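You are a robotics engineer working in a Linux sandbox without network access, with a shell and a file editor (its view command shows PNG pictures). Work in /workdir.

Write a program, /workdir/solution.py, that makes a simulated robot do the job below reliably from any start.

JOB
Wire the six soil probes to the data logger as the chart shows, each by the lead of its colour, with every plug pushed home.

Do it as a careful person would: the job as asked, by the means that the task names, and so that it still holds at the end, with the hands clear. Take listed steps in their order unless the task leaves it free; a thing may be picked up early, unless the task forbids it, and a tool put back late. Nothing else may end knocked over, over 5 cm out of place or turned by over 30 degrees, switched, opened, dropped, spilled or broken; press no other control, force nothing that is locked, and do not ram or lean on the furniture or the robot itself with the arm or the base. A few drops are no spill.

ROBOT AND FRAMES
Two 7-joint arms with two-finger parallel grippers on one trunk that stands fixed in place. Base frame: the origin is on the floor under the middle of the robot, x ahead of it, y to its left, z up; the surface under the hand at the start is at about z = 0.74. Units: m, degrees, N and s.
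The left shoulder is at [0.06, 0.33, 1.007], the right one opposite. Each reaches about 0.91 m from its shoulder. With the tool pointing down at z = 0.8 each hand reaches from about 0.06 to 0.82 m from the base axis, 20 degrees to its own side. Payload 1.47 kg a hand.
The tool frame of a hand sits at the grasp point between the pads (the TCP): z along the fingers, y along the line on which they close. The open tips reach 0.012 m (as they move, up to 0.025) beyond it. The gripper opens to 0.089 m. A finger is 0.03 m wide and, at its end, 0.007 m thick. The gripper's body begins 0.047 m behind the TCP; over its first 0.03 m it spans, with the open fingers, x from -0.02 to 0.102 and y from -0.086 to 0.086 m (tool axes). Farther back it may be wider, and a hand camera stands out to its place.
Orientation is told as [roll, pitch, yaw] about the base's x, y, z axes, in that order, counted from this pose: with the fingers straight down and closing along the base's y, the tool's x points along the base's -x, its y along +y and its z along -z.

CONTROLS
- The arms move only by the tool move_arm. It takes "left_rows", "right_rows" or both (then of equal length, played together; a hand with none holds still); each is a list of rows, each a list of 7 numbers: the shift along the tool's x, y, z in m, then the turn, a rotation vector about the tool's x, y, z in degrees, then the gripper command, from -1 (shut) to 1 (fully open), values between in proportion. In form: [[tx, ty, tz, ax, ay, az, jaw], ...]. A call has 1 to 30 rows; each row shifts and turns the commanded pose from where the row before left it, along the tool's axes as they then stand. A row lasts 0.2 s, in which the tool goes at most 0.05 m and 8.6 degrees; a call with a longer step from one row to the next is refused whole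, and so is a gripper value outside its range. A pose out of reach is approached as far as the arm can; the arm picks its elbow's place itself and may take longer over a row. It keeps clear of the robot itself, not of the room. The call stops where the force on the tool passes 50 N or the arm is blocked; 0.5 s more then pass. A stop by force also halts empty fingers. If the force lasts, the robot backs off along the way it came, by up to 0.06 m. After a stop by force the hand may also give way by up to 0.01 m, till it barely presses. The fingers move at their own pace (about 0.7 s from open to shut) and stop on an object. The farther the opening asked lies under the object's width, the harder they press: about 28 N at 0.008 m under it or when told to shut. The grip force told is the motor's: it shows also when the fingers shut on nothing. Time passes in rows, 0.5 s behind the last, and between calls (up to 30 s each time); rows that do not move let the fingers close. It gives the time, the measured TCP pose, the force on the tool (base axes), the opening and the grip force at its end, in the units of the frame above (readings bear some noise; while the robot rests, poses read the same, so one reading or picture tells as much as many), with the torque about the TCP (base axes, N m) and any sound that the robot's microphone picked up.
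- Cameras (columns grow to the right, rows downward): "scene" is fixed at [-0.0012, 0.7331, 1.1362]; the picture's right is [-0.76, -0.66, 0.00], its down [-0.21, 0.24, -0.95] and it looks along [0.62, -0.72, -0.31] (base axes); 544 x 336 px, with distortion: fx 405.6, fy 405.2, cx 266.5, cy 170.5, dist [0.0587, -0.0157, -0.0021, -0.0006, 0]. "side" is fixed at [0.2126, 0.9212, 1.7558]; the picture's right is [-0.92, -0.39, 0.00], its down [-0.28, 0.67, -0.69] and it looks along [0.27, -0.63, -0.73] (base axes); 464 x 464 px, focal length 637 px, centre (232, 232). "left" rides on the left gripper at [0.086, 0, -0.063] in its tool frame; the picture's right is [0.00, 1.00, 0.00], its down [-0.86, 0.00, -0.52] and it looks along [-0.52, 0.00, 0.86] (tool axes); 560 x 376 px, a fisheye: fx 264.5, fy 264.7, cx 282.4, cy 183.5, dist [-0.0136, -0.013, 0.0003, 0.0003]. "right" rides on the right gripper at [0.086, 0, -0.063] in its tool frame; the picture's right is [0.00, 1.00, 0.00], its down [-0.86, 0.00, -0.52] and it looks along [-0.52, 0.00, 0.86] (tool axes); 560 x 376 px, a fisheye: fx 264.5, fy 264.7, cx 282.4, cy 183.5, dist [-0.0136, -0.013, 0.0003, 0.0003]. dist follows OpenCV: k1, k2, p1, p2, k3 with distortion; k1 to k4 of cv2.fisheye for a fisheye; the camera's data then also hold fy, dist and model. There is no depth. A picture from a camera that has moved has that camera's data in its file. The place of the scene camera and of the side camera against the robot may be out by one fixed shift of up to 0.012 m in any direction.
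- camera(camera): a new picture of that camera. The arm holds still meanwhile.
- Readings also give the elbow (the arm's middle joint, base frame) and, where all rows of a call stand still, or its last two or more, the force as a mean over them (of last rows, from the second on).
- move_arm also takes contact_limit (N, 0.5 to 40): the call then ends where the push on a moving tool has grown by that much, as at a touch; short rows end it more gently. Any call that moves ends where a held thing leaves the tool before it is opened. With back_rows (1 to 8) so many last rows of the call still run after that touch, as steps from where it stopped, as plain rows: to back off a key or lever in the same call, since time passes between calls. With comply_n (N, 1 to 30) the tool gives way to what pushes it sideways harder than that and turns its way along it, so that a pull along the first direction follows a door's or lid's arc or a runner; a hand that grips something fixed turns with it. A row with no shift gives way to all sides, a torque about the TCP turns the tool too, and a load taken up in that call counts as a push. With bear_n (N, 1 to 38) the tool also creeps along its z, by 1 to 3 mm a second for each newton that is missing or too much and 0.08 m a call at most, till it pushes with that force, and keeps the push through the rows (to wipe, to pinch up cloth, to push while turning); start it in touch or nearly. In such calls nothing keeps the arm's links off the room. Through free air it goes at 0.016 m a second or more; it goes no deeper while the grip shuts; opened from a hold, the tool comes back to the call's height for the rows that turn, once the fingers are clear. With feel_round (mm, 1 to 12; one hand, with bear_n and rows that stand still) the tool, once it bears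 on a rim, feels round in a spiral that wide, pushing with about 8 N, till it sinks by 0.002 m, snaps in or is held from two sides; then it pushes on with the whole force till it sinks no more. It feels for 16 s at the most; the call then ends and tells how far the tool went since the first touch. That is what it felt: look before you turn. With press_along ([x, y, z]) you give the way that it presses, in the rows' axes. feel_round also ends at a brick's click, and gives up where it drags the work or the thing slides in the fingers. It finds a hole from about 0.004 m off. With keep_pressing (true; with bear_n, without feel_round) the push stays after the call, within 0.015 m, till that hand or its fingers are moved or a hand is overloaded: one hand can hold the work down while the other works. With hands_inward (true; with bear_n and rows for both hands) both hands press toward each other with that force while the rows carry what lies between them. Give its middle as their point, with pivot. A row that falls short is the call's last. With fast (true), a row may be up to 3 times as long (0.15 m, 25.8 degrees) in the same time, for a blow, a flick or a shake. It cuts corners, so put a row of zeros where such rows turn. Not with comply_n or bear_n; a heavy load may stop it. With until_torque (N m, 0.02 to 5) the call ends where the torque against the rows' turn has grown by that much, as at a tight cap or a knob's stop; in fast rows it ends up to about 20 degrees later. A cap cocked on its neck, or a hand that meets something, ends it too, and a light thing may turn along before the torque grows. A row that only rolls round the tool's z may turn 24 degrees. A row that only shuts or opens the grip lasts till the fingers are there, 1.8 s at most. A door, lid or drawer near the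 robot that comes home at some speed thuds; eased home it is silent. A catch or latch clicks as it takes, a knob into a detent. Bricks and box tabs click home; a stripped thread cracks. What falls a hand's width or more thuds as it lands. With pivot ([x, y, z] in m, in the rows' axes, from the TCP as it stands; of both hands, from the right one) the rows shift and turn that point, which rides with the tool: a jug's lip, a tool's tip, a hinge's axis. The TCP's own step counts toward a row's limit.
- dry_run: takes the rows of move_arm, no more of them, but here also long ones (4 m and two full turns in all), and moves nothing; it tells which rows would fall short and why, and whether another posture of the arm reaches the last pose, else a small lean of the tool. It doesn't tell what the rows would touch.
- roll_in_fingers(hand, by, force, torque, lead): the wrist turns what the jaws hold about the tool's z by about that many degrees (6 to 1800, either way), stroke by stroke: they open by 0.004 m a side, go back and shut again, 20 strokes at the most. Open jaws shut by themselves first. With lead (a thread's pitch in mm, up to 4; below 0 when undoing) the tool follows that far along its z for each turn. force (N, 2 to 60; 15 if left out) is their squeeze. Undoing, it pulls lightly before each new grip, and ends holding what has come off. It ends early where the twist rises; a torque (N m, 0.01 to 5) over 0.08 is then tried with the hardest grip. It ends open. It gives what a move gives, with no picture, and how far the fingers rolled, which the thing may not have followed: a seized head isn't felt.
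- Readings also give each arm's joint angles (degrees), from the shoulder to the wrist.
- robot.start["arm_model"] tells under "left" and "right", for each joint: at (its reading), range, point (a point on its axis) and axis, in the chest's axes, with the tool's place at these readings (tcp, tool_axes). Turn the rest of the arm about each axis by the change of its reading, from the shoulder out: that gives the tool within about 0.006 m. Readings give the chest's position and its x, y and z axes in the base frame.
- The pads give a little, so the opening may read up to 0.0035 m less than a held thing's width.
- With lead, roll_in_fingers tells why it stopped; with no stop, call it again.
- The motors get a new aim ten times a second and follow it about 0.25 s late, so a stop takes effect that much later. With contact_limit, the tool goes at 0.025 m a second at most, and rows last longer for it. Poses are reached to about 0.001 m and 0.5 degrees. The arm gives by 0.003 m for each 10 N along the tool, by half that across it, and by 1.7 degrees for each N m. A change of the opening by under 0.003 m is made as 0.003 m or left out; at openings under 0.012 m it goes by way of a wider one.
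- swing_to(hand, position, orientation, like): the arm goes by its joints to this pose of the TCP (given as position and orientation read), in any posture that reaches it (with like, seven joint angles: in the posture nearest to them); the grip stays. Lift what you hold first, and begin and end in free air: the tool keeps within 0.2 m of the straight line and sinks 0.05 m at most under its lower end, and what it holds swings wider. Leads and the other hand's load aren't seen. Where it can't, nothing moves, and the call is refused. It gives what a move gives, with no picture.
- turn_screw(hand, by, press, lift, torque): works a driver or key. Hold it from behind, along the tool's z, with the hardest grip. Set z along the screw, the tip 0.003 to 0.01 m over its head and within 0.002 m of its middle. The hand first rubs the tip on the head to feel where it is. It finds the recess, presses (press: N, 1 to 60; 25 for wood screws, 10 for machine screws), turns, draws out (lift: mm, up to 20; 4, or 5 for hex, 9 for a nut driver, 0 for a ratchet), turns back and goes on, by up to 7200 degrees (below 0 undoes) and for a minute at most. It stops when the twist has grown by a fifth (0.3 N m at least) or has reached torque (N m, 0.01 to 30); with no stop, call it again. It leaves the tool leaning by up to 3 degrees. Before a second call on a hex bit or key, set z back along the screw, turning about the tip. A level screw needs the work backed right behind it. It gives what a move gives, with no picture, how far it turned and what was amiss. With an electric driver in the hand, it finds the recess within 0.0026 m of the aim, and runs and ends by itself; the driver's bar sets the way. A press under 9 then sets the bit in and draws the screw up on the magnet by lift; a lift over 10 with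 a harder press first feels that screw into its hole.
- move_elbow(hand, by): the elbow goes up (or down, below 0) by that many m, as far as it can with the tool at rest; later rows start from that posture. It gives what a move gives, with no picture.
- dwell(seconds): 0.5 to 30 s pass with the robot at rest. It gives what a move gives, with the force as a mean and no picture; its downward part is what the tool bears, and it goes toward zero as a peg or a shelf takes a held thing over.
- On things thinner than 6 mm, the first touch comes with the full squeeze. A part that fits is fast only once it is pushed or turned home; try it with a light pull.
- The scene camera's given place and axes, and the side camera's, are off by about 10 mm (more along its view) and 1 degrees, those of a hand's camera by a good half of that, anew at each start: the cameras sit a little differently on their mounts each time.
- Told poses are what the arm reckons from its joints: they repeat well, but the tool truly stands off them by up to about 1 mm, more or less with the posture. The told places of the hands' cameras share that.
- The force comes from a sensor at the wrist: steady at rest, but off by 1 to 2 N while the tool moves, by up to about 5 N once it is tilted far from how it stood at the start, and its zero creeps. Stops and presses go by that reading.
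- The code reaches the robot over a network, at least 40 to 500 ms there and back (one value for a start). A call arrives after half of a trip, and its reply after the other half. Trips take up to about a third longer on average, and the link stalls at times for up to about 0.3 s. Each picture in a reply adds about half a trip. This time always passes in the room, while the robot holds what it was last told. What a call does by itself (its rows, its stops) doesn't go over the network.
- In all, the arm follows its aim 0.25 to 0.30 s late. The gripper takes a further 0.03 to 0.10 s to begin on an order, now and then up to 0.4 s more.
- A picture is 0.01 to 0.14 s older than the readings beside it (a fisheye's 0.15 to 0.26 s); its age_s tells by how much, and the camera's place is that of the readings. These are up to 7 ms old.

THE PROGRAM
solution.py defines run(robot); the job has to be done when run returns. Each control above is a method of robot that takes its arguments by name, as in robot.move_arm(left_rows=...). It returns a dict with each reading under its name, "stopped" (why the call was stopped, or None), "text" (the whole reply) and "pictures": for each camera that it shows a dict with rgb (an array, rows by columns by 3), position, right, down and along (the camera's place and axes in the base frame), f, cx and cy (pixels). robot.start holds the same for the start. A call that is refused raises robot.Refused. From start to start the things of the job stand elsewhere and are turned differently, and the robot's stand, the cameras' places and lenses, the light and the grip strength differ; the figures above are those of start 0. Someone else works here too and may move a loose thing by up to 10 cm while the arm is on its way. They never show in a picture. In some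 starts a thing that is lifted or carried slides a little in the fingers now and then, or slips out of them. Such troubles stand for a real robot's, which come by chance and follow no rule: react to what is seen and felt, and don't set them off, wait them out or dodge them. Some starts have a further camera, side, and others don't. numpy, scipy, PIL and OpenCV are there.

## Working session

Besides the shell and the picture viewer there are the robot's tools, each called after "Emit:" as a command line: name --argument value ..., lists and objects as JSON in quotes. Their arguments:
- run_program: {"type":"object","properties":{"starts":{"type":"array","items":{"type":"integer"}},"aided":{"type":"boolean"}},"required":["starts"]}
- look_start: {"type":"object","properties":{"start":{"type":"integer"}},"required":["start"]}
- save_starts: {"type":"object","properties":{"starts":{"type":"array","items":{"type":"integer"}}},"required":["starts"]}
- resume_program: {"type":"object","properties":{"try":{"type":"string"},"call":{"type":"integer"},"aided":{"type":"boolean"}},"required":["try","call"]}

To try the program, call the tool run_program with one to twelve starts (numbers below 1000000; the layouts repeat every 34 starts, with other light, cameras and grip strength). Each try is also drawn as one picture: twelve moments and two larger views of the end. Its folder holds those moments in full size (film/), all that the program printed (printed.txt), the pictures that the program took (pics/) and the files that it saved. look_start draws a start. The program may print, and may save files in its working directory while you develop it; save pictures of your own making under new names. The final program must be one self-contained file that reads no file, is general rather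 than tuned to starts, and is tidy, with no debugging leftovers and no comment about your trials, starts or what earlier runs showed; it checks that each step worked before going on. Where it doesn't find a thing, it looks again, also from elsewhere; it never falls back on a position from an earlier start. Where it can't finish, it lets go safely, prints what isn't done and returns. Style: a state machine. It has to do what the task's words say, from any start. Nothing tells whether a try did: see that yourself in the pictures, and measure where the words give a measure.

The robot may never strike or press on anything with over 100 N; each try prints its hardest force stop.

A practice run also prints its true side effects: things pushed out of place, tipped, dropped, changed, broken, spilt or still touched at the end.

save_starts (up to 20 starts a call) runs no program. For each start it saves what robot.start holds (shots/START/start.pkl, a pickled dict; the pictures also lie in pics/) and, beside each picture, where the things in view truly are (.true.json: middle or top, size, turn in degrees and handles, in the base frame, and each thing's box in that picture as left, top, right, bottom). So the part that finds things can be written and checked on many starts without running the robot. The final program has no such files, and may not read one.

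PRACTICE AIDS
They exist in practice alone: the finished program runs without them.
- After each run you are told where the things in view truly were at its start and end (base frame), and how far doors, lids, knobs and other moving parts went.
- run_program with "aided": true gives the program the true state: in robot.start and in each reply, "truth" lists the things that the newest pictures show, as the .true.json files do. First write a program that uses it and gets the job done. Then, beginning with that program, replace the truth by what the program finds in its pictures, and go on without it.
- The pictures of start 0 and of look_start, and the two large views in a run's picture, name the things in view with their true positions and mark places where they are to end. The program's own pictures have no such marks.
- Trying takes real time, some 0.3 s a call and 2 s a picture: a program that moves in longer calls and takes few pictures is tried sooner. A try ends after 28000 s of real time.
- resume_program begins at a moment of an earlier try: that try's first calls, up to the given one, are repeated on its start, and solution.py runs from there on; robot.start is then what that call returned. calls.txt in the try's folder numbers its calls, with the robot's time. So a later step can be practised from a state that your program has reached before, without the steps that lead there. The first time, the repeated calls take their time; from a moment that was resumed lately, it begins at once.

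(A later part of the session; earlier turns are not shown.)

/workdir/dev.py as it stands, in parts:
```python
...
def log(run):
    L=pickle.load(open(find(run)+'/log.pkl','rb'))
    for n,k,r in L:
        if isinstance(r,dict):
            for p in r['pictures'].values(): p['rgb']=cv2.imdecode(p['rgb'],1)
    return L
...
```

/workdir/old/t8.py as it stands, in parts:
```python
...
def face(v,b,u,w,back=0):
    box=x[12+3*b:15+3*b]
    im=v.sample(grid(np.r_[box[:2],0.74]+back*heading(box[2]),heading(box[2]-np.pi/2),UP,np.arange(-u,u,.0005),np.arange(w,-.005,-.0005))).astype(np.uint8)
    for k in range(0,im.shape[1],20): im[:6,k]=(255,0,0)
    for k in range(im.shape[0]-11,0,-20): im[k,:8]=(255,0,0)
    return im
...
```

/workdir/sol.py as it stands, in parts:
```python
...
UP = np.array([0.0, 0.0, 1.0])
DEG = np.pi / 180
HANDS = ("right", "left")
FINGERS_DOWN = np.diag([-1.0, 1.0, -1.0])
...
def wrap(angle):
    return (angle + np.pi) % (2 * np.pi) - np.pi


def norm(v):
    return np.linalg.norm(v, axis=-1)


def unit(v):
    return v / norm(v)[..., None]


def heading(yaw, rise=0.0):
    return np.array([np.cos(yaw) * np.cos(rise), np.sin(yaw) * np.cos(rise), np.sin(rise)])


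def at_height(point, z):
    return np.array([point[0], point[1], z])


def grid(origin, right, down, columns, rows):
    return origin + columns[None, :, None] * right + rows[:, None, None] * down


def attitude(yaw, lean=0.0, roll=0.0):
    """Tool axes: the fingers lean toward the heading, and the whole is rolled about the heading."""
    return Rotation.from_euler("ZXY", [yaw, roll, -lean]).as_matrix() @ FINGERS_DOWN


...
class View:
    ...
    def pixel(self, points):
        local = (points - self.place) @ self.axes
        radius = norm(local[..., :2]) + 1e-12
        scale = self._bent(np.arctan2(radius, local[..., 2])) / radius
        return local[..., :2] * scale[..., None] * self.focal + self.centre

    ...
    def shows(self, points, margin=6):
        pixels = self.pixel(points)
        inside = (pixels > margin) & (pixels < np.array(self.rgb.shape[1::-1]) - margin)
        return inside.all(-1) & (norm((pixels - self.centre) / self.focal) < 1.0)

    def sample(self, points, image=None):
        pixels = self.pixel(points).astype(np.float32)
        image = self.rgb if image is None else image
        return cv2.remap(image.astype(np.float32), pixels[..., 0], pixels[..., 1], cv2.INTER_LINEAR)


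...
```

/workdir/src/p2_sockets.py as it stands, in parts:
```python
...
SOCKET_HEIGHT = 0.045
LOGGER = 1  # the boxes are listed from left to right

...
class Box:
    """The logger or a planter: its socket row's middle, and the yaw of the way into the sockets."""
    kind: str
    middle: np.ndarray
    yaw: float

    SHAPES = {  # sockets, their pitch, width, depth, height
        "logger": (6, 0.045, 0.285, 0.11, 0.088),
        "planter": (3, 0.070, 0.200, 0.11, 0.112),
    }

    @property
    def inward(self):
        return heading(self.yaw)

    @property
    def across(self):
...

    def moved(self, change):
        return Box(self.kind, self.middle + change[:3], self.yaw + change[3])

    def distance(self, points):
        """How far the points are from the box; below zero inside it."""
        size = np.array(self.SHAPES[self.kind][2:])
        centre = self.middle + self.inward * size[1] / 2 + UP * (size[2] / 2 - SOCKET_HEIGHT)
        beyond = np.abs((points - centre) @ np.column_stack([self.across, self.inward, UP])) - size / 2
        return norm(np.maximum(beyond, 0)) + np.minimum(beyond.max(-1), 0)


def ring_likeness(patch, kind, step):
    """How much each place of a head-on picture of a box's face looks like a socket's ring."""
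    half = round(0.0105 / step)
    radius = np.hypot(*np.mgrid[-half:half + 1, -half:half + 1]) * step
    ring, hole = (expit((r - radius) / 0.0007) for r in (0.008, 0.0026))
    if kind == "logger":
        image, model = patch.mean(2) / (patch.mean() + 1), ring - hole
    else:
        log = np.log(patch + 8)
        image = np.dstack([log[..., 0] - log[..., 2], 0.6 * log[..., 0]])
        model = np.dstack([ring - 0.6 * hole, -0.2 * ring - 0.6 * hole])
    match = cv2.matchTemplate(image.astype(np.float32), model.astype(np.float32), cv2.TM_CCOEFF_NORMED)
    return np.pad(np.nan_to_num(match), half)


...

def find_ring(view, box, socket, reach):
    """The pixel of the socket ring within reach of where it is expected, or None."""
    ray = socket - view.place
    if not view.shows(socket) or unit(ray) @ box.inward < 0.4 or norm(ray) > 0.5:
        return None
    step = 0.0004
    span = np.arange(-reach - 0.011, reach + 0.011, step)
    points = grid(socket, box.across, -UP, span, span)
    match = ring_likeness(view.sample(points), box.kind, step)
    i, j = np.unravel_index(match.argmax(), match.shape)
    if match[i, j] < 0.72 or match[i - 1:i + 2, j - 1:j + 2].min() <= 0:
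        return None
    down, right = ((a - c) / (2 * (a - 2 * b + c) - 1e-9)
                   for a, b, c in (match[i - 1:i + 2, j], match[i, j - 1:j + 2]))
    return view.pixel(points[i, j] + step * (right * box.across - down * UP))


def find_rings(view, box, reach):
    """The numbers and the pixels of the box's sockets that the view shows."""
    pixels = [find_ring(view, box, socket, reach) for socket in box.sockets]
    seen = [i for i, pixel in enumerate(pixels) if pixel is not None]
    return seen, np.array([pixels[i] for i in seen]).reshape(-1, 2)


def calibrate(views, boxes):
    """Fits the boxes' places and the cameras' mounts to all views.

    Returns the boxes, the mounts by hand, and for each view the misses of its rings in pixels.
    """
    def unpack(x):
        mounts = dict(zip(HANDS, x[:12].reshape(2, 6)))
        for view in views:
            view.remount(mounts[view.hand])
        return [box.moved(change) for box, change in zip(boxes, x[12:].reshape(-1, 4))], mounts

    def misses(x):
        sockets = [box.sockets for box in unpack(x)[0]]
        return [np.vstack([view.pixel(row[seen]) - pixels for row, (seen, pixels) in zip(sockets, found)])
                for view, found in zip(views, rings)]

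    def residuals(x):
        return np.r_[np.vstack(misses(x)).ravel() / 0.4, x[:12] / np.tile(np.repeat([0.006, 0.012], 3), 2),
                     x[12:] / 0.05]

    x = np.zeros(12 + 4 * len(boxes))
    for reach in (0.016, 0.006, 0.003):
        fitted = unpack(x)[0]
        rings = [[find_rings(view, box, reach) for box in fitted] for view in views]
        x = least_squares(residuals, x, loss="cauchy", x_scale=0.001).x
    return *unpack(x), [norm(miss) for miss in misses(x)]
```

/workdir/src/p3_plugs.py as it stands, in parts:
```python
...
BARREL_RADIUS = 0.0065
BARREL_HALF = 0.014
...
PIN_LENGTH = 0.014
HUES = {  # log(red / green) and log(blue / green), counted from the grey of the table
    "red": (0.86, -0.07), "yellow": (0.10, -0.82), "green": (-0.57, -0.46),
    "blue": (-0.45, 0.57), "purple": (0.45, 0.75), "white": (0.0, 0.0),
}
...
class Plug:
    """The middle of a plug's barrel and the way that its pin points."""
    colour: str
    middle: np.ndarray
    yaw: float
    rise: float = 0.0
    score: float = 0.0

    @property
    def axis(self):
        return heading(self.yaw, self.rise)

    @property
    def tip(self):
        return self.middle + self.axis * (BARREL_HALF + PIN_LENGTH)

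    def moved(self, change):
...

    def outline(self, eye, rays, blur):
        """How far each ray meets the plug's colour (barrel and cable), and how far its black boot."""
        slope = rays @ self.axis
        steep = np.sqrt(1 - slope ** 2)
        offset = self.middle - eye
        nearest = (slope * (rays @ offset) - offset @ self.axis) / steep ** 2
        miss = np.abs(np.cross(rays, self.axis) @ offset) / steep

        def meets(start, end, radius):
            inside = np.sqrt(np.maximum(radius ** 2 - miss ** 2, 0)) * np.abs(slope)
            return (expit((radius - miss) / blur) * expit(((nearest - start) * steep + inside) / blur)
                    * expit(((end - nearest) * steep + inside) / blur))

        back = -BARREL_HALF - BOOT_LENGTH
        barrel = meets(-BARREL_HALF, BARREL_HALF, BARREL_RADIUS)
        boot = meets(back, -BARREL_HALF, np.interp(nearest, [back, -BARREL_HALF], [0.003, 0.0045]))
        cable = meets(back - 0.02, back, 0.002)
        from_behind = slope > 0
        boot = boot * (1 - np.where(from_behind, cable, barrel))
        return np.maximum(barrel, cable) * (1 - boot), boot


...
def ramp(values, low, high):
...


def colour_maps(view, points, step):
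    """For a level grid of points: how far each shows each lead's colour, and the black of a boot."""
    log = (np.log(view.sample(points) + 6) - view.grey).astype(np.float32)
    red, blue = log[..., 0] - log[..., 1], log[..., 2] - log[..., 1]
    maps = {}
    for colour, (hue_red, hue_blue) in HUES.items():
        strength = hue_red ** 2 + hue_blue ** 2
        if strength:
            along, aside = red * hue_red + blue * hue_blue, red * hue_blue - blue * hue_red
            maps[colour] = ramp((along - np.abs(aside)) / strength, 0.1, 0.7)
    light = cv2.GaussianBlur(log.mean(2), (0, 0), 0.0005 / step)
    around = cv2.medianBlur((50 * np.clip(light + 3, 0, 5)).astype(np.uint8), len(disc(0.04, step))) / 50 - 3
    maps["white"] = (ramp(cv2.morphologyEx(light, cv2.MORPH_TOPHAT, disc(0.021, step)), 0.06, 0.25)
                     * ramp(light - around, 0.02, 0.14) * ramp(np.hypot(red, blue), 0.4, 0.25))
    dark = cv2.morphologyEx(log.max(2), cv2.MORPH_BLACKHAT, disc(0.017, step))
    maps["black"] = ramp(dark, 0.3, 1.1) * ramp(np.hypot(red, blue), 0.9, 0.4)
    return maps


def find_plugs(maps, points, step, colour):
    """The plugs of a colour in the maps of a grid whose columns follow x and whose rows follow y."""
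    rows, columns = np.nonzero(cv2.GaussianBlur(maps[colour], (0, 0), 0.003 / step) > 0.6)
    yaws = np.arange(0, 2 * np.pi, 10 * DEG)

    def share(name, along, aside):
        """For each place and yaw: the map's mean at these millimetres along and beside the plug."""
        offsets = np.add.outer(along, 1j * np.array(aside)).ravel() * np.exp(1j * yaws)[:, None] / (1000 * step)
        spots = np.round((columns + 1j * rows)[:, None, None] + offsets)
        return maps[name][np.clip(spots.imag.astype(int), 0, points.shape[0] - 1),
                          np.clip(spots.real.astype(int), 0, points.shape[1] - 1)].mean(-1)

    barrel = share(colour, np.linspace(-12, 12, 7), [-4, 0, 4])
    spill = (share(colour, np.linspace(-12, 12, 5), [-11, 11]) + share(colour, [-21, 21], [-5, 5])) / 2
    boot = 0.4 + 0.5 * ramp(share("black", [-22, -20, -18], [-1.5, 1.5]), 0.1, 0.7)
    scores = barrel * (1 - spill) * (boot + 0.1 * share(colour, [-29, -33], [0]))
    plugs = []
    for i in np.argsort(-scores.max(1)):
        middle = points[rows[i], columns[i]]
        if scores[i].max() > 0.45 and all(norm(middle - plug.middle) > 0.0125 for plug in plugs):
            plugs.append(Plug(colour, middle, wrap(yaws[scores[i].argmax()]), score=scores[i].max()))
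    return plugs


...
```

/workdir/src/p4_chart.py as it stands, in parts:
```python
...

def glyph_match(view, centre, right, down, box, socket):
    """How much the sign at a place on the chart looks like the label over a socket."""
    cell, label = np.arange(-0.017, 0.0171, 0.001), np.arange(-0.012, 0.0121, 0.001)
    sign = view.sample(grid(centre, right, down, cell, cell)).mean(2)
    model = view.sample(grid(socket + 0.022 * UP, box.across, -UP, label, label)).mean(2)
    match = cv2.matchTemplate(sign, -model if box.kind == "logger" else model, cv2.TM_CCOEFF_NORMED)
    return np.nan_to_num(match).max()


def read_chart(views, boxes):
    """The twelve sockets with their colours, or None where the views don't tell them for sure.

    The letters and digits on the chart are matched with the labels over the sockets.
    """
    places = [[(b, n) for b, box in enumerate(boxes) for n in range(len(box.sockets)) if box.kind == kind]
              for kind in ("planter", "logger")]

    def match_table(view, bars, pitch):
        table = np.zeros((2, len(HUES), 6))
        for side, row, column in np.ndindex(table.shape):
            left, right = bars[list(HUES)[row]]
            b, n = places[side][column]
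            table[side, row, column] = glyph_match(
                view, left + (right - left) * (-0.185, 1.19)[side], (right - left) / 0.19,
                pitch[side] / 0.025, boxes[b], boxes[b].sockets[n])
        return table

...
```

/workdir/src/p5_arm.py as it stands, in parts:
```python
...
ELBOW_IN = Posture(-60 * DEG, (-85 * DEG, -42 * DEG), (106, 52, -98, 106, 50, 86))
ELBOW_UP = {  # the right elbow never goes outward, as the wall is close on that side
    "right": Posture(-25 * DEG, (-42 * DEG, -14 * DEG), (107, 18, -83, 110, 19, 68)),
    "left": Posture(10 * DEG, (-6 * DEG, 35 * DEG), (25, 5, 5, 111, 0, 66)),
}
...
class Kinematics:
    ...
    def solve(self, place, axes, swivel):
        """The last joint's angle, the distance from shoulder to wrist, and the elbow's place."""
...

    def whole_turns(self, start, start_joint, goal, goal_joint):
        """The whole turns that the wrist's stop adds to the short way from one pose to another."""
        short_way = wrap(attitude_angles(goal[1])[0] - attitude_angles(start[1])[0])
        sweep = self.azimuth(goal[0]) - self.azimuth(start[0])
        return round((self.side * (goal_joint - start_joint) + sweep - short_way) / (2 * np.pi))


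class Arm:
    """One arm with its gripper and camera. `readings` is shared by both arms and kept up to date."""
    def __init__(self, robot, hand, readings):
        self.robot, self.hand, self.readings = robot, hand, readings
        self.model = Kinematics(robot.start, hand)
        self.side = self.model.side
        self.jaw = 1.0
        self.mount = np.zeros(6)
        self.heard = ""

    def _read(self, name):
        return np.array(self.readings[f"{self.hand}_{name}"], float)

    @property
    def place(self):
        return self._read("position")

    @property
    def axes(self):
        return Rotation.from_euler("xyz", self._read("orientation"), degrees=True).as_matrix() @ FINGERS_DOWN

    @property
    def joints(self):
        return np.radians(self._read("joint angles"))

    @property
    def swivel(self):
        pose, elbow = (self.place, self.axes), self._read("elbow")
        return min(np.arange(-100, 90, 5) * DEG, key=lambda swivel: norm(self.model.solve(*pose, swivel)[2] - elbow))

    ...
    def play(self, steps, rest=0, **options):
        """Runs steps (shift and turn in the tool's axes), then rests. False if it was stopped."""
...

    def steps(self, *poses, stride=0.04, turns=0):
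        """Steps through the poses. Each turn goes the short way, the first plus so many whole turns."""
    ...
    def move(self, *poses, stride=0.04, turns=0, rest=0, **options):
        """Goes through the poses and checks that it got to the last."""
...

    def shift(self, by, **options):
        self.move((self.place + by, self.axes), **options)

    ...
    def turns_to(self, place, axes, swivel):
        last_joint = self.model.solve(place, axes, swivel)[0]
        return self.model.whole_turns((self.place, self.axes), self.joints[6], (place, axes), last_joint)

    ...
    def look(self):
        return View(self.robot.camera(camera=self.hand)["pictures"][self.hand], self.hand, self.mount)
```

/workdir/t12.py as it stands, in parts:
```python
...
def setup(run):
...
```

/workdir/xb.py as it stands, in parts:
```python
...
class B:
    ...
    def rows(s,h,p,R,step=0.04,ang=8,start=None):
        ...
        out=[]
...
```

```bash
cd /workdir && python - <<'E'
s=open('src/p2_sockets.py').read()
s=s.replace('''    yaw: float

    SHAPES''','''    yaw: float
    labels: list = field(default_factory=list)

    SHAPES''').replace('0.200, 0.11, 0.112)','0.200, 0.11, 0.135)').replace("# sockets, their pitch, width, depth, height","# sockets, their pitch, and the width, depth and height over all")
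s=s.replace("return Box(self.kind, self.middle + change[:3], self.yaw + change[3])","return replace(self, middle=self.middle + change[:3], yaw=self.yaw + change[3])")
s=s.replace("LOGGER = 1","LABEL_HEIGHT = 0.022  # over the socket\nFACE_STEP = 0.0005\nLOGGER = 1")
s=s.replace('''    def distance(self, points):''','''    def face(self, centre, half):
        """A square grid of points on the face."""
        span = np.arange(-round(half / FACE_STEP), round(half / FACE_STEP) + 1) * FACE_STEP
        return grid(centre, self.across, -UP, span, span)

    def distance(self, points):''')
a=s.index("def find_ring("); b=s.index("def calibrate")
s=s[:a]+'''def likeness(image, model):
    match = cv2.matchTemplate(image.astype(np.float32), model.astype(np.float32), cv2.TM_CCOEFF_NORMED)
    return np.pad(np.nan_to_num(match), len(model) // 2)


def find_mark(view, box, place, reach, label=None):
    """The pixel of the socket ring, or of the given label, within reach of its expected place, or None."""
    ray = place - view.place
    if not view.shows(place) or unit(ray) @ box.inward < 0.4 or norm(ray) > 0.5:
        return None
    points = box.face(place, reach + 0.0125)
    patch = view.sample(points)
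    match = ring_likeness(patch, box.kind, FACE_STEP) if label is None else likeness(patch.mean(2), label)
    i, j = np.unravel_index(match.argmax(), match.shape)
    if match[i, j] < (0.72 if label is None else 0.82) or match[i - 1:i + 2, j - 1:j + 2].min() <= 0:
        return None
    down, right = ((a - c) / (2 * (a - 2 * b + c) - 1e-9)
                   for a, b, c in (match[i - 1:i + 2, j], match[i, j - 1:j + 2]))
    return view.pixel(points[i, j] + FACE_STEP * (right * box.across - down * UP))


def find_marks(view, box, reach, filled=()):
    """The numbers and the pixels of those of the box's marks that the view shows."""
    models = [None] * len(box.sockets) + box.labels
    pixels = [None if i in filled else find_mark(view, box, place, reach, model)
              for i, (place, model) in enumerate(zip(box.marks, models))]
    seen = [i for i, pixel in enumerate(pixels) if pixel is not None]
    return seen, np.array([pixels[i] for i in seen]).reshape(-1, 2)


def learn_labels(views, box):
    """Pictures of the labels over the sockets, which stay in sight when the sockets are filled."""
    labels = []
    for socket in box.sockets:
        patches = [view.sample(box.face(socket + LABEL_HEIGHT * UP, 0.012)).mean(2)
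                   for view in views if find_mark(view, box, socket, 0.002) is not None]
        labels.append(np.median([(patch - patch.mean()) / (patch.std() + 1) for patch in patches], 0))
    return labels


def track_box(view, box, filled):
    """The box where the view shows it, if that is near where it was. Else None."""
    change = np.zeros(4)

    def misses(change):
        return view.pixel(box.moved(change).marks[seen]) - pixels

    for reach in (0.014, 0.004):
        seen, pixels = find_marks(view, box.moved(change), reach, filled)
        if len(seen) < 2:
            return None
        change = least_squares(lambda x: np.r_[misses(x).ravel() / 0.4, x / [0.01, 0.01, 0.0005, 0.02]],
                               change, loss="soft_l1", x_scale=0.001).x
    return box.moved(change) if np.median(norm(misses(change))) < 1.2 else None


def search_box(view, box):
    """The box at the place round about where its row of labels fits best."""
    best, found = 0, box
    offsets = np.round((box.sockets - box.middle) @ box.across * 1000).astype(int)
    sideways = np.arange(-0.27, 0.27, 0.001)
    for ahead in np.arange(-0.12, 0.121, 0.005):
        for turn in np.arange(-30, 31, 6) * DEG:
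            guess = box.moved([*ahead * box.inward, turn])
            strip = view.sample(grid(guess.middle + LABEL_HEIGHT * UP, guess.across, -UP, sideways,
                                     np.arange(-0.015, 0.0151, 0.001))).mean(2)
            match = sum(np.roll(likeness(strip, label[::2, ::2]).max(0), -offset)
                        for label, offset in zip(box.labels, offsets))
            if match.max() > best:
                best, found = match.max(), guess.moved([*sideways[match.argmax()] * guess.across, 0])
    return found


'''+s[b:]
s=s.replace("find_rings(view, box, reach) for box","find_marks(view, box, reach) for box")
s=s.replace('''    def moved(self, change):''','''    @property
    def marks(self):
        """The sockets, then their labels."""
        return np.vstack([self.sockets, self.sockets + LABEL_HEIGHT * UP])

    def moved(self, change):''')
s=s.replace('''    match = cv2.matchTemplate(image.astype(np.float32), model.astype(np.float32), cv2.TM_CCOEFF_NORMED)
    return np.pad(np.nan_to_num(match), half)
''','''    return likeness(image, model)
''')
lk=s[s.index("def likeness"):s.index("def find_mark(")]; s=s.replace(lk,'').replace("def ring_likeness",lk+"def ring_likeness")
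open('src/p2_sockets.py','w').write(s)

s=open('src/p4_chart.py').read()
a=s.index("def glyph_match"); b=s.index("def read_chart")
s=s[:a]+'''def glyph_match(view, centre, right, down, box, number):
    """How much the sign at a place on the chart looks like the label over a socket."""
    cell = np.arange(-0.017, 0.017, FACE_STEP)
    sign = view.sample(grid(centre, right, down, cell, cell)).mean(2)
    return likeness(-sign if box.kind == "logger" else sign, box.labels[number]).max()


'''+s[b:]
s=s.replace("boxes[b], boxes[b].sockets[n])","boxes[b], n)")
open('src/p4_chart.py','w').write(s)

s=open('src/p3_plugs.py').read()
s=s.replace("    score: float = 0.0\n","    score: float = 0.0\n    crowding: float = 0.0  # the share of the fingers' places beside it that other leads take up\n")
s=s.replace('''    def share(name, along, aside):
        """For each place and yaw: the map's mean''','''    def share(image, along, aside):
        """For each place and yaw: a map's mean''').replace('''        return maps[name][np.clip(spots.imag.astype(int), 0, points.shape[0] - 1),
                          np.clip(''','''        return image[np.clip(spots.imag.astype(int), 0, points.shape[0] - 1),
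                     np.clip(''').replace("share(colour,","share(own,").replace('share("black",','share(maps["black"],').replace("cv2.GaussianBlur(maps[colour], (0, 0)","cv2.GaussianBlur(own, (0, 0)").replace("    rows, columns = np.nonzero(cv2.Gauss","    own, others = maps[colour], sum(maps[name] for name in HUES if name != colour)\n    rows, columns = np.nonzero(cv2.Gauss")
s=s.replace('''    plugs = []
    for i in np.argsort(-scores.max(1)):
        middle = points[rows[i], columns[i]]
        if scores[i].max() > 0.45 and all(norm(middle - plug.middle) > 0.0125 for plug in plugs):
            plugs.append(Plug(colour, middle, wrap(yaws[scores[i].argmax()]), score=scores[i].max()))
    return plugs
''','''    crowding = share(others, np.linspace(-22, 10, 5), [-16, -12, -8, 8, 12, 16])
    return distinct([Plug(colour, points[rows[i], columns[i]], wrap(yaws[k]), 0.0, scores[i, k], crowding[i, k])
                     for i, k in enumerate(scores.argmax(1)) if scores[i, k] > 0.5])
''')
s=s.replace("def find_plugs(",'''def distinct(plugs):
    """The best seen of the plugs that stand for the same thing, the best first."""
    kept = []
    for plug in sorted(plugs, key=lambda plug: -plug.score):
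        if all(norm(plug.middle - other.middle) > 0.0125 for other in kept):
            kept.append(plug)
    return kept


def find_plugs(''')
s=s.replace('''    def outline(self''','''    def seen_from(self, place, frame):
        """The plug in the frame that has this origin and these axes."""
        x, y, z = self.axis @ frame
        return replace(self, middle=(self.middle - place) @ frame, yaw=np.arctan2(y, x), rise=np.arcsin(z))

    def outline(self''')
open('src/p3_plugs.py','w').write(s)

s=open('src/p5_arm.py').read()
s=s.replace("self.mount = np.zeros(6)\n","self.mount, self.grey = np.zeros(6), np.zeros(3)\n").replace("self.hand, self.mount)","self.hand, self.mount, self.grey)")
s=s.replace('''    def shift(self, by''','''    def settle(self, place, axes, **options):
        """Goes to a pose as exactly as the arm can."""
        self.move((place, axes), **options)
        for _ in range(3):
            if norm(self.place - place) > 0.0005:
                self.move((place, axes))

    def feel_toward(self, place, force, stride):
        """Creeps toward a place. Returns whether it touched something on the way."""
        return not self.play(self.steps((place, self.axes), stride=stride), contact_limit=force)

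    def shift(self, by''')
s=s.replace('''    def whole_turns(''','''    def within_reach(self, place, axes):
        """The place, drawn in toward the shoulder as far as it takes to get there with ease."""
        inward = unit(at_height(self.shoulder - place, 0))
        while self.solve(place, axes, 0)[1] > 0.6:
            place = place + 0.01 * inward
        return place

    def whole_turns(''')
s=s.replace('''    @property
    def joints(self):''','''    @property
    def pose(self):
        return self.place, self.axes

    @property
    def joints(self):''').replace("pose, elbow = (self.place, self.axes), self._read(\"elbow\")","pose, elbow = self.pose, self._read(\"elbow\")").replace("whole_turns((self.place, self.axes),","whole_turns(self.pose,")
open('src/p5_arm.py','w').write(s)
E
cat > src/p6_plan.py <<'E'
# ---------------------------------------------------------------- what is where, and what to do next

GRIP_GAP = 0.022
GRIP_AHEAD = 0.007  # of the barrel's middle before the pads' middle, so that its front stands out
FINGER_DEPTH = 0.0245
MAP_STEP = 0.0015
FINGER_TIPS = np.array([[x, y, FINGER_DEPTH] for x in (-0.016, 0.016) for y in (-0.018, 0.018)])
GRIPPER_SECTIONS = np.array([  # tool z, least and greatest x, half width
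    [0.0245, -0.016, 0.016, 0.018], [0.011, -0.016, 0.016, 0.025], [-0.018, -0.016, 0.016, 0.027],
    [-0.032, -0.014, 0.014, 0.044], [-0.043, -0.007, 0.007, 0.062], [-0.05, -0.007, 0.007, 0.062],
    [-0.045, -0.024, 0.024, 0.048], [-0.065, -0.026, 0.026, 0.053], [-0.085, -0.028, 0.028, 0.05],
    [-0.105, -0.03, 0.03, 0.049], [-0.085, -0.055, -0.03, 0.018], [-0.05, 0.075, 0.108, 0.016]])
GRIPPER_HULL = np.array([[x, y, z] for z, low, high, half in GRIPPER_SECTIONS
                         for x in np.linspace(low, high, 3) for y in np.linspace(-half, half, 5)])
FIRM_GRIPS = [(5, 0), (5, 7), (5, -7), (9, 0), (5, 12), (5, -12), (12, 0)]  # lean and roll in degrees
SLIGHT_GRIPS = [(0, roll) for roll in (0, 7, -7, 12, -12, 16, -16, 20, -20, 25, -25)]
SOCKET_ROLLS = (0, 7, -7, 14, -14)


def hand_frame(axes):
    """The tool's axes named like the base's: x toward the held plug's pin, z up."""
    return axes @ FINGERS_DOWN


@dataclass
class Route:
    """A way to take a plug into a socket or, with a spot, to a better place on the table."""
    arm: Arm
    posture: Posture
    plug: Plug
    tilt: tuple
    socket: Socket
    cost: float
    roll: float = 0.0
    spot: Plug = None


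class Bench:
    """The boxes, the sockets and the loose plugs as last seen, and the routes that they allow."""

    def __init__(self, arms, boxes, sockets):
        self.arms, self.boxes, self.sockets = arms, boxes, sockets
        self.table_z = np.mean([box.middle[2] for box in boxes]) - SOCKET_HEIGHT
        self.loose = {colour: [] for colour in HUES}
        self.setbacks = dict.fromkeys(HUES, 0)
        self.points = table_grid(boxes)
        self.room = np.zeros(self.points.shape[:2])
        self.front = boxes[LOGGER].middle[0]

    def place_of(self, socket):
        return self.boxes[socket.box].sockets[socket.number]

    def seated(self, socket):
        """The plug as it stands when it is home in the socket."""
        box = self.boxes[socket.box]
        return Plug(socket.colour, self.place_of(socket) - BARREL_HALF * box.inward, box.yaw)

    def empty(self, colour):
        return [socket for socket in self.sockets if socket.colour == colour and not socket.done]

    def filled(self, box):
        return [socket.number for socket in self.sockets if socket.box == box and socket.done]

    def box_distance(self, points):
        return np.min([box.distance(points) for box in self.boxes], 0)

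    def parking(self, arm):
        y = self.boxes[LOGGER].middle[1] + 0.4 * arm.side
        return np.array([0.33, np.clip(y, -0.38, 0.56), 0.97])

    def update(self, view):
        """Notes the plugs and the free room that the view shows. Returns the plugs."""
        points, visible = self.points, open_table(view, self.points, self.boxes)
        rays = unit(points - view.place)
        for socket in self.sockets:
            if socket.done:
                visible &= sum(self.seated(socket).outline(view.place, rays, 0.001)) < 0.1
        maps = {name: image * visible for name, image in colour_maps(view, points, MAP_STEP).items()}
        found = [plug for colour in HUES if self.empty(colour) for plug in find_plugs(maps, points, MAP_STEP, colour)]
        for colour, plugs in self.loose.items():
            plugs = [replace(plug, score=0.98 * plug.score) for plug in plugs]
            self.loose[colour] = distinct(plugs + [plug for plug in found if plug.colour == colour])[:2]
        bare = visible & (sum(maps.values()) < 0.6) & (np.log(view.sample(points).max(2) + 6) > view.grey.max() - 1)
        bare = cv2.morphologyEx(bare.astype(np.uint8), cv2.MORPH_CLOSE, np.ones((2, 2), np.uint8))
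        self.room = cv2.distanceTransform(bare, cv2.DIST_L2, 3) * MAP_STEP
        return found

    def forget(self, plug):
        self.loose[plug.colour] = [other for other in self.loose[plug.colour]
                                   if norm(other.middle - plug.middle) > 0.0125]

    def grip_pose(self, plug, tilt):
        """The pose round a lying plug with the fingers at this lean and roll just touching the table."""
        axes = attitude(plug.yaw, *np.radians(tilt))
        line = plug.middle + GRIP_AHEAD * axes[:, 0]
        return line + axes[:, 2] * (self.table_z - (FINGER_TIPS @ axes[2]).min() - line[2]) / axes[2, 2], axes

    def socket_pose(self, socket, held, roll, depth):
        """The pose that puts the tip of a held plug this deep into the socket."""
        box = self.boxes[socket.box]
        axes = attitude(box.yaw, -held.rise, roll)
        return self.place_of(socket) + depth * box.inward - hand_frame(axes) @ held.tip, axes

    def clearance(self, place, axes):
        """How far the gripper stays from the boxes and from the plugs in them."""
        hull = place + GRIPPER_HULL @ axes.T
        nearest = self.box_distance(hull).min()
        for plug in [self.seated(socket) for socket in self.sockets if socket.done]:
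            spine = plug.middle + np.outer(np.linspace(-0.024, 0.008, 5), plug.axis)
            nearest = min(nearest, norm(hull[:, None] - spine).min() - 0.009)
        return nearest

    def last_joint(self, arm, posture, place, axes):
        """The last joint's angle at a pose, or None where the arm can't well get there."""
        angle, stretch, _ = arm.model.solve(place, axes, posture.swivel)
        other = self.parking(self.arms["left" if arm.hand == "right" else "right"])
        apart = min(norm((point - other)[:2]) for point in (place, place + 0.08 * axes[:, 0]))
        if 0.24 < stretch < 0.627 and -158 * DEG < angle < 165 * DEG and apart > 0.19:
            return angle
        return None

    def link(self, arm, posture, start, goal):
        """The whole turns that the arm needs between two poses, or None where it can't join them."""
        joints = [self.last_joint(arm, posture, *pose) for pose in (start, goal)]
        return None if None in joints else arm.model.whole_turns(start, joints[0], goal, joints[1])

    def takes(self, plug, tilts):
        """The ways to take hold of a plug: their cost, the arm, its posture, the tilt and the pose."""
        poses = [(tilt, self.grip_pose(plug, tilt)) for tilt in tilts]
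        return [(0.002 * (tilt[0] + abs(tilt[1])), arm, posture, tilt, pose)
                for tilt, pose in poses if self.clearance(*pose) > 0.004
                for arm in self.arms.values() for posture in (ELBOW_UP[arm.hand], ELBOW_IN)
                if self.last_joint(arm, posture, *pose) is not None]

    def direct_routes(self, plug, socket):
        """The routes that take the plug straight to the socket, the cheapest first."""
        routes = []
        for cost, arm, posture, tilt, pose in self.takes(plug, FIRM_GRIPS):
            held = plug.seen_from(pose[0], hand_frame(pose[1]))
            for roll in np.radians(SOCKET_ROLLS):
                home = self.socket_pose(socket, held, roll, PIN_LENGTH + 0.008)
                if self.link(arm, posture, pose, home) == 0:
                    strain = max(0, abs(self.last_joint(arm, posture, *home)) / DEG - 145)
                    routes.append(Route(arm, posture, plug, tilt, socket, cost + 0.15 * abs(roll) + strain / 1000, roll))
                    break
        return sorted(routes, key=lambda route: route.cost)

    def relay_route(self, plug, socket, takes):
        """A route by one of the takes to a free spot from which the plug can go straight to the socket."""
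        points, room = self.points[::16, ::16].reshape(-1, 3), self.room[::16, ::16].ravel()
        usable = (self.box_distance(points) > 0.085) & (points[:, 0] > self.front) & (room > 0.008)
        for other in self.sockets:
            if other.colour == plug.colour and other.done:
                usable &= norm(points - self.place_of(other)) < 0.42
        spots = [(norm(point - plug.middle) + 0.04 * abs(turn) + 8 * max(0, 0.028 - free),
                  replace(plug, middle=point, yaw=wrap(plug.yaw + turn), rise=0.0))
                 for point, free in zip(points[usable], room[usable]) for turn in np.arange(-150, 151, 30) * DEG]
        for effort, spot in sorted(spots, key=lambda entry: entry[0])[:500]:
            for cost, arm, posture, tilt, pose in takes[:4]:
                if self.link(arm, posture, pose, self.grip_pose(spot, tilt)) == 0:
                    if self.direct_routes(spot, socket):
                        return Route(arm, posture, plug, tilt, socket, cost + effort, spot=spot)
                    break
        return None

    def hindrance(self, plug, socket):
        """How much a lead in this socket would be in the way of picking up the other plugs."""
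        box = self.boxes[socket.box]
        offsets = [other.middle - self.place_of(socket) for plugs in self.loose.values()
                   for other in plugs if other is not plug and self.empty(other.colour)]
        return sum(ramp(abs(offset @ box.across), 0.05, 0.025) * ramp(-offset @ box.inward, 0.16, 0.06)
                   for offset in offsets)

    def next_move(self):
        """The plug and the socket to go for next: first what lies near the boxes and free of other leads."""
        moves = []
        for colour, plugs in self.loose.items():
            sockets = self.empty(colour)
            plugs = plugs[:len(sockets)]
            effort = [[min([route.cost for route in self.direct_routes(plug, socket)], default=0.15)
                       for socket in sockets] for plug in plugs]
            for i, j in np.ndindex(len(plugs), len(sockets)):
                plug, socket = plugs[i], sockets[j]
                regret = effort[i][j] + effort[1 - i][1 - j] - effort[i][1 - j] - effort[1 - i][j] if len(plugs) > 1 else 0
                moves.append((min(self.box_distance(plug.middle), 0.16) + max(regret, 0) + 0.03 * len(sockets)
                              + 0.15 * self.hindrance(plug, socket) + 0.5 * plug.crowding + 0.03 * self.setbacks[colour]
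                              + 0.05 * norm(self.place_of(socket) - plug.middle), plug, socket))
        return min(moves, key=lambda move: move[0])[1:] if moves else None


E
python - <<'E'
s=open('/workdir/src/p3_plugs.py').read()
s=s.replace("def colour_maps(",'''def table_grid(boxes):
    """Points over the table in front of the boxes, as high as the axis of a lying plug."""
    middle = boxes[LOGGER].middle - (SOCKET_HEIGHT - BARREL_RADIUS) * UP
    return grid(middle, heading(0), heading(np.pi / 2), np.arange(-0.33, 0.06, MAP_STEP), np.arange(-0.54, 0.54, MAP_STEP))


def open_table(view, points, boxes):
    """Which points the view shows steeply enough, and with no box in the way."""
    back = view.place - points
    visible = view.shows(points) & (unit(back)[..., 2] > 0.55)
    for box in boxes:
        for height in np.arange(0, 0.14, 0.025):
            visible &= box.distance(points + back * height / back[..., 2:]) > 0.004
    return visible


def colour_maps(''').replace("HUES = {","MAP_STEP = 0.0015\nHUES = {")
open('/workdir/src/p3_plugs.py','w').write(s)
s=open('/workdir/src/p6_plan.py').read().replace("MAP_STEP = 0.0015\n",""); open('/workdir/src/p6_plan.py','w').write(s)
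E
./build.sh x_survey.py; cat > t18.py <<'E'
from t12 import *
def bench(run):
    V,boxes,P=setup(run); L=log(run); arms={h:Arm(type('R',(),{'start':L[0][2]}),h,dict(L[0][2])) for h in HANDS}
    for b in boxes: b.labels=learn_labels(V,b)
    B=Bench(arms,boxes,read_chart([V[0],V[1],V[7]],boxes))
    for k in (3,4,5,6,9,10,11,12): B.update(V[k])
    B.front=min(p.middle[0] for l in B.loose.values() for p in l)
    return B,V
if __name__=='__main__':
 for run in ('014_start36','014_start25','014_start29','013_start32','013_start33'):
    t=time.time(); B,V=bench(run); print(run,round(time.time()-t,1))
    if run=='014_start25':
        for k in (1,2,3):
            for i,b in enumerate(B.boxes):
                f=track_box(V[k],b.moved([.006,-.004,0,.03]),[0,1,2]); print(k,i,f and (np.r_[(f.middle-b.middle)*1000,(f.yaw-b.yaw)/DEG]).round(1),end=' ')
        t=time.time(); b=B.boxes[1]; f=search_box(V[1],b.moved([.06,-.07,0,.2])); print(f.middle-b.middle,f.yaw-b.yaw,time.time()-t)
    t=time.time()
    while (m:=B.next_move()):
        p,s=m; R=B.direct_routes(p,s); r=R[0] if R else B.relay_route(p,s,B.takes(p,SLIGHT_GRIPS))
        print(f'  {p.colour[0]}{p.middle[0]:.2f},{p.middle[1]:.2f},{p.yaw/DEG:.0f} d{B.box_distance(p.middle)*1000:.0f} c{p.crowding:.2f} >{s.box}{s.number}', r and f"{r.arm.hand[0]}{r.posture.swivel/DEG:.0f} {r.tilt} {r.roll/DEG:.0f} {'' if r.spot is None else (r.spot.middle[:2].round(2),round(r.spot.yaw/DEG))}",end=';')
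        B.forget(p); s.done=True
    print(round(time.time()-t,1))
E
python t18.py
```

```text
014_start36 20.0
  p0.57,-0.06,80 d42 c0.01 >22 r-25 (0, -20) 0 (array([ 0.53, -0.01]), 80);  p0.53,-0.05,80 d79 c0.17 >14 l10 (5, 0) 0 ;  w0.48,-0.14,80 d134 c0.00 >21 r-60 (5, 0) 0 ;  w0.52,-0.14,80 d104 c0.09 >15 l10 (5, 0) 0 ;  g0.58,0.13,-80 d41 c0.18 >02 r-25 (0, 20) 0 (array([0.53, 0.09]), -80);  r0.38,0.24,-120 d249 c0.00 >00 l-60 (5, 0) 0 ;  b0.41,-0.07,80 d196 c0.03 >20 r-60 (5, 0) 0 ;  y0.43,0.07,-90 d185 c0.02 >01 l-60 (5, 0) 0 ;  y0.47,0.07,-100 d149 c0.05 >10 l-60 (5, 0) 0 ;  g0.55,0.13,-90 d74 c0.36 >13 r-25 (5, 0) 0 ;  r0.42,0.22,-130 d209 c0.10 >11 r-25 (5, 0) 0 ;  b0.37,-0.06,80 d234 c0.29 >12 l10 (5, 0) 0 ;27.3
014_start25 17.0
1 0 [ 0.2 -0.  -0.1  0.3] 1 1 [ 0.5 -0.1 -0.2  0.1] 1 2 [0.1 0.5 0.1 0.2] 2 0 None 2 1 [ 0.1  0.  -0.   0. ] 2 2 [-0.3  0.5  0.   0.2] 3 0 None 3 1 [-0.2 -0.5 -0.1  0.1] 3 2 None [-0.0008  0.      0.    ] -0.009439510239319542 3.899615526199341
  w0.60,0.00,90 d43 c0.00 >21 r-25 (0, -20) 0 (array([0.53, 0.02]), 90);  p0.60,-0.10,70 d46 c0.11 >22 r-25 (0, -16) 0 (array([ 0.53, -0.05]), 70);  g0.56,0.13,-90 d69 c0.10 >02 l-60 (5, 0) 0 ;  p0.56,-0.09,70 d82 c0.23 >14 l10 (5, 0) 0 ;  w0.57,0.00,90 d82 c0.00 >15 l10 (5, 0) 0 ;  g0.60,0.13,-90 d42 c0.19 >13 r-25 (0, 20) 0 (array([0.53, 0.09]), -90);  b0.39,-0.14,110 d255 c0.01 >20 r-60 (5, 0) 7 ;  b0.43,-0.14,100 d215 c0.06 >12 l10 (5, 0) 0 ;  y0.48,0.03,-90 d172 c0.02 >10 r-25 (12, 0) 0 ;  y0.44,0.03,-90 d209 c0.04 >01 l-60 (5, 0) 0 ;  r0.40,0.17,-100 d212 c0.16 >00 l-60 (5, 0) 0 ;  r0.44,0.17,-90 d176 c0.41 >11 l-60 (5, 0) -7 ;27.4
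numpy/_core/fromnumeric.py:3860: RuntimeWarning: Mean of empty slice.
  return _methods._mean(a, axis=axis, dtype=dtype,
numpy/_core/_methods.py:144: RuntimeWarning: invalid value encountered in scalar divide
  ret = ret.dtype.type(ret / rcount)
Traceback (most recent call last):
  File "/workdir/t18.py", line 11, in <module>
    t=time.time(); B,V=bench(run); print(run,round(time.time()-t,1))
                       ~~~~~^^^^^
  File "/workdir/t18.py", line 5, in bench
    B=Bench(arms,boxes,read_chart([V[0],V[1],V[7]],boxes))
                       ~~~~~~~~~~^^^^^^^^^^^^^^^^^^^^^^^^
  File "/workdir/sol.py", line 535, in read_chart
    guesses = [match_table(view, *guess) for guess in chart_rows(view, boxes[LOGGER])]
               ~~~~~~~~~~~^^^^^^^^^^^^^^
  File "/workdir/sol.py", line 528, in match_table
    table[side, row, column] = glyph_match(
                               ~~~~~~~~~~~^
  File "/workdir/sol.py", line 512, in glyph_match
    return likeness(-sign if box.kind == "logger" else sign, box.labels[number]).max()
           ~~~~~~~~^^^^^^^^^^^^^^^^^^^^^^^^^^^^^^^^^^^^^^^^^^^^^^^^^^^^^^^^^^^^^
  File "/workdir/sol.py", line 161, in likeness
    match = cv2.matchTemplate(image.astype(np.float32), model.astype(np.float32), cv2.TM_CCOEFF_NORMED)
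cv2.error: OpenCV(4.12.0) :-1: error: (-5:Bad argument) in function 'matchTemplate'
> Overload resolution failed:
>  - templ is not a numpy array, neither a scalar
>  - Expected Ptr<cv::UMat> for argument 'templ'
```

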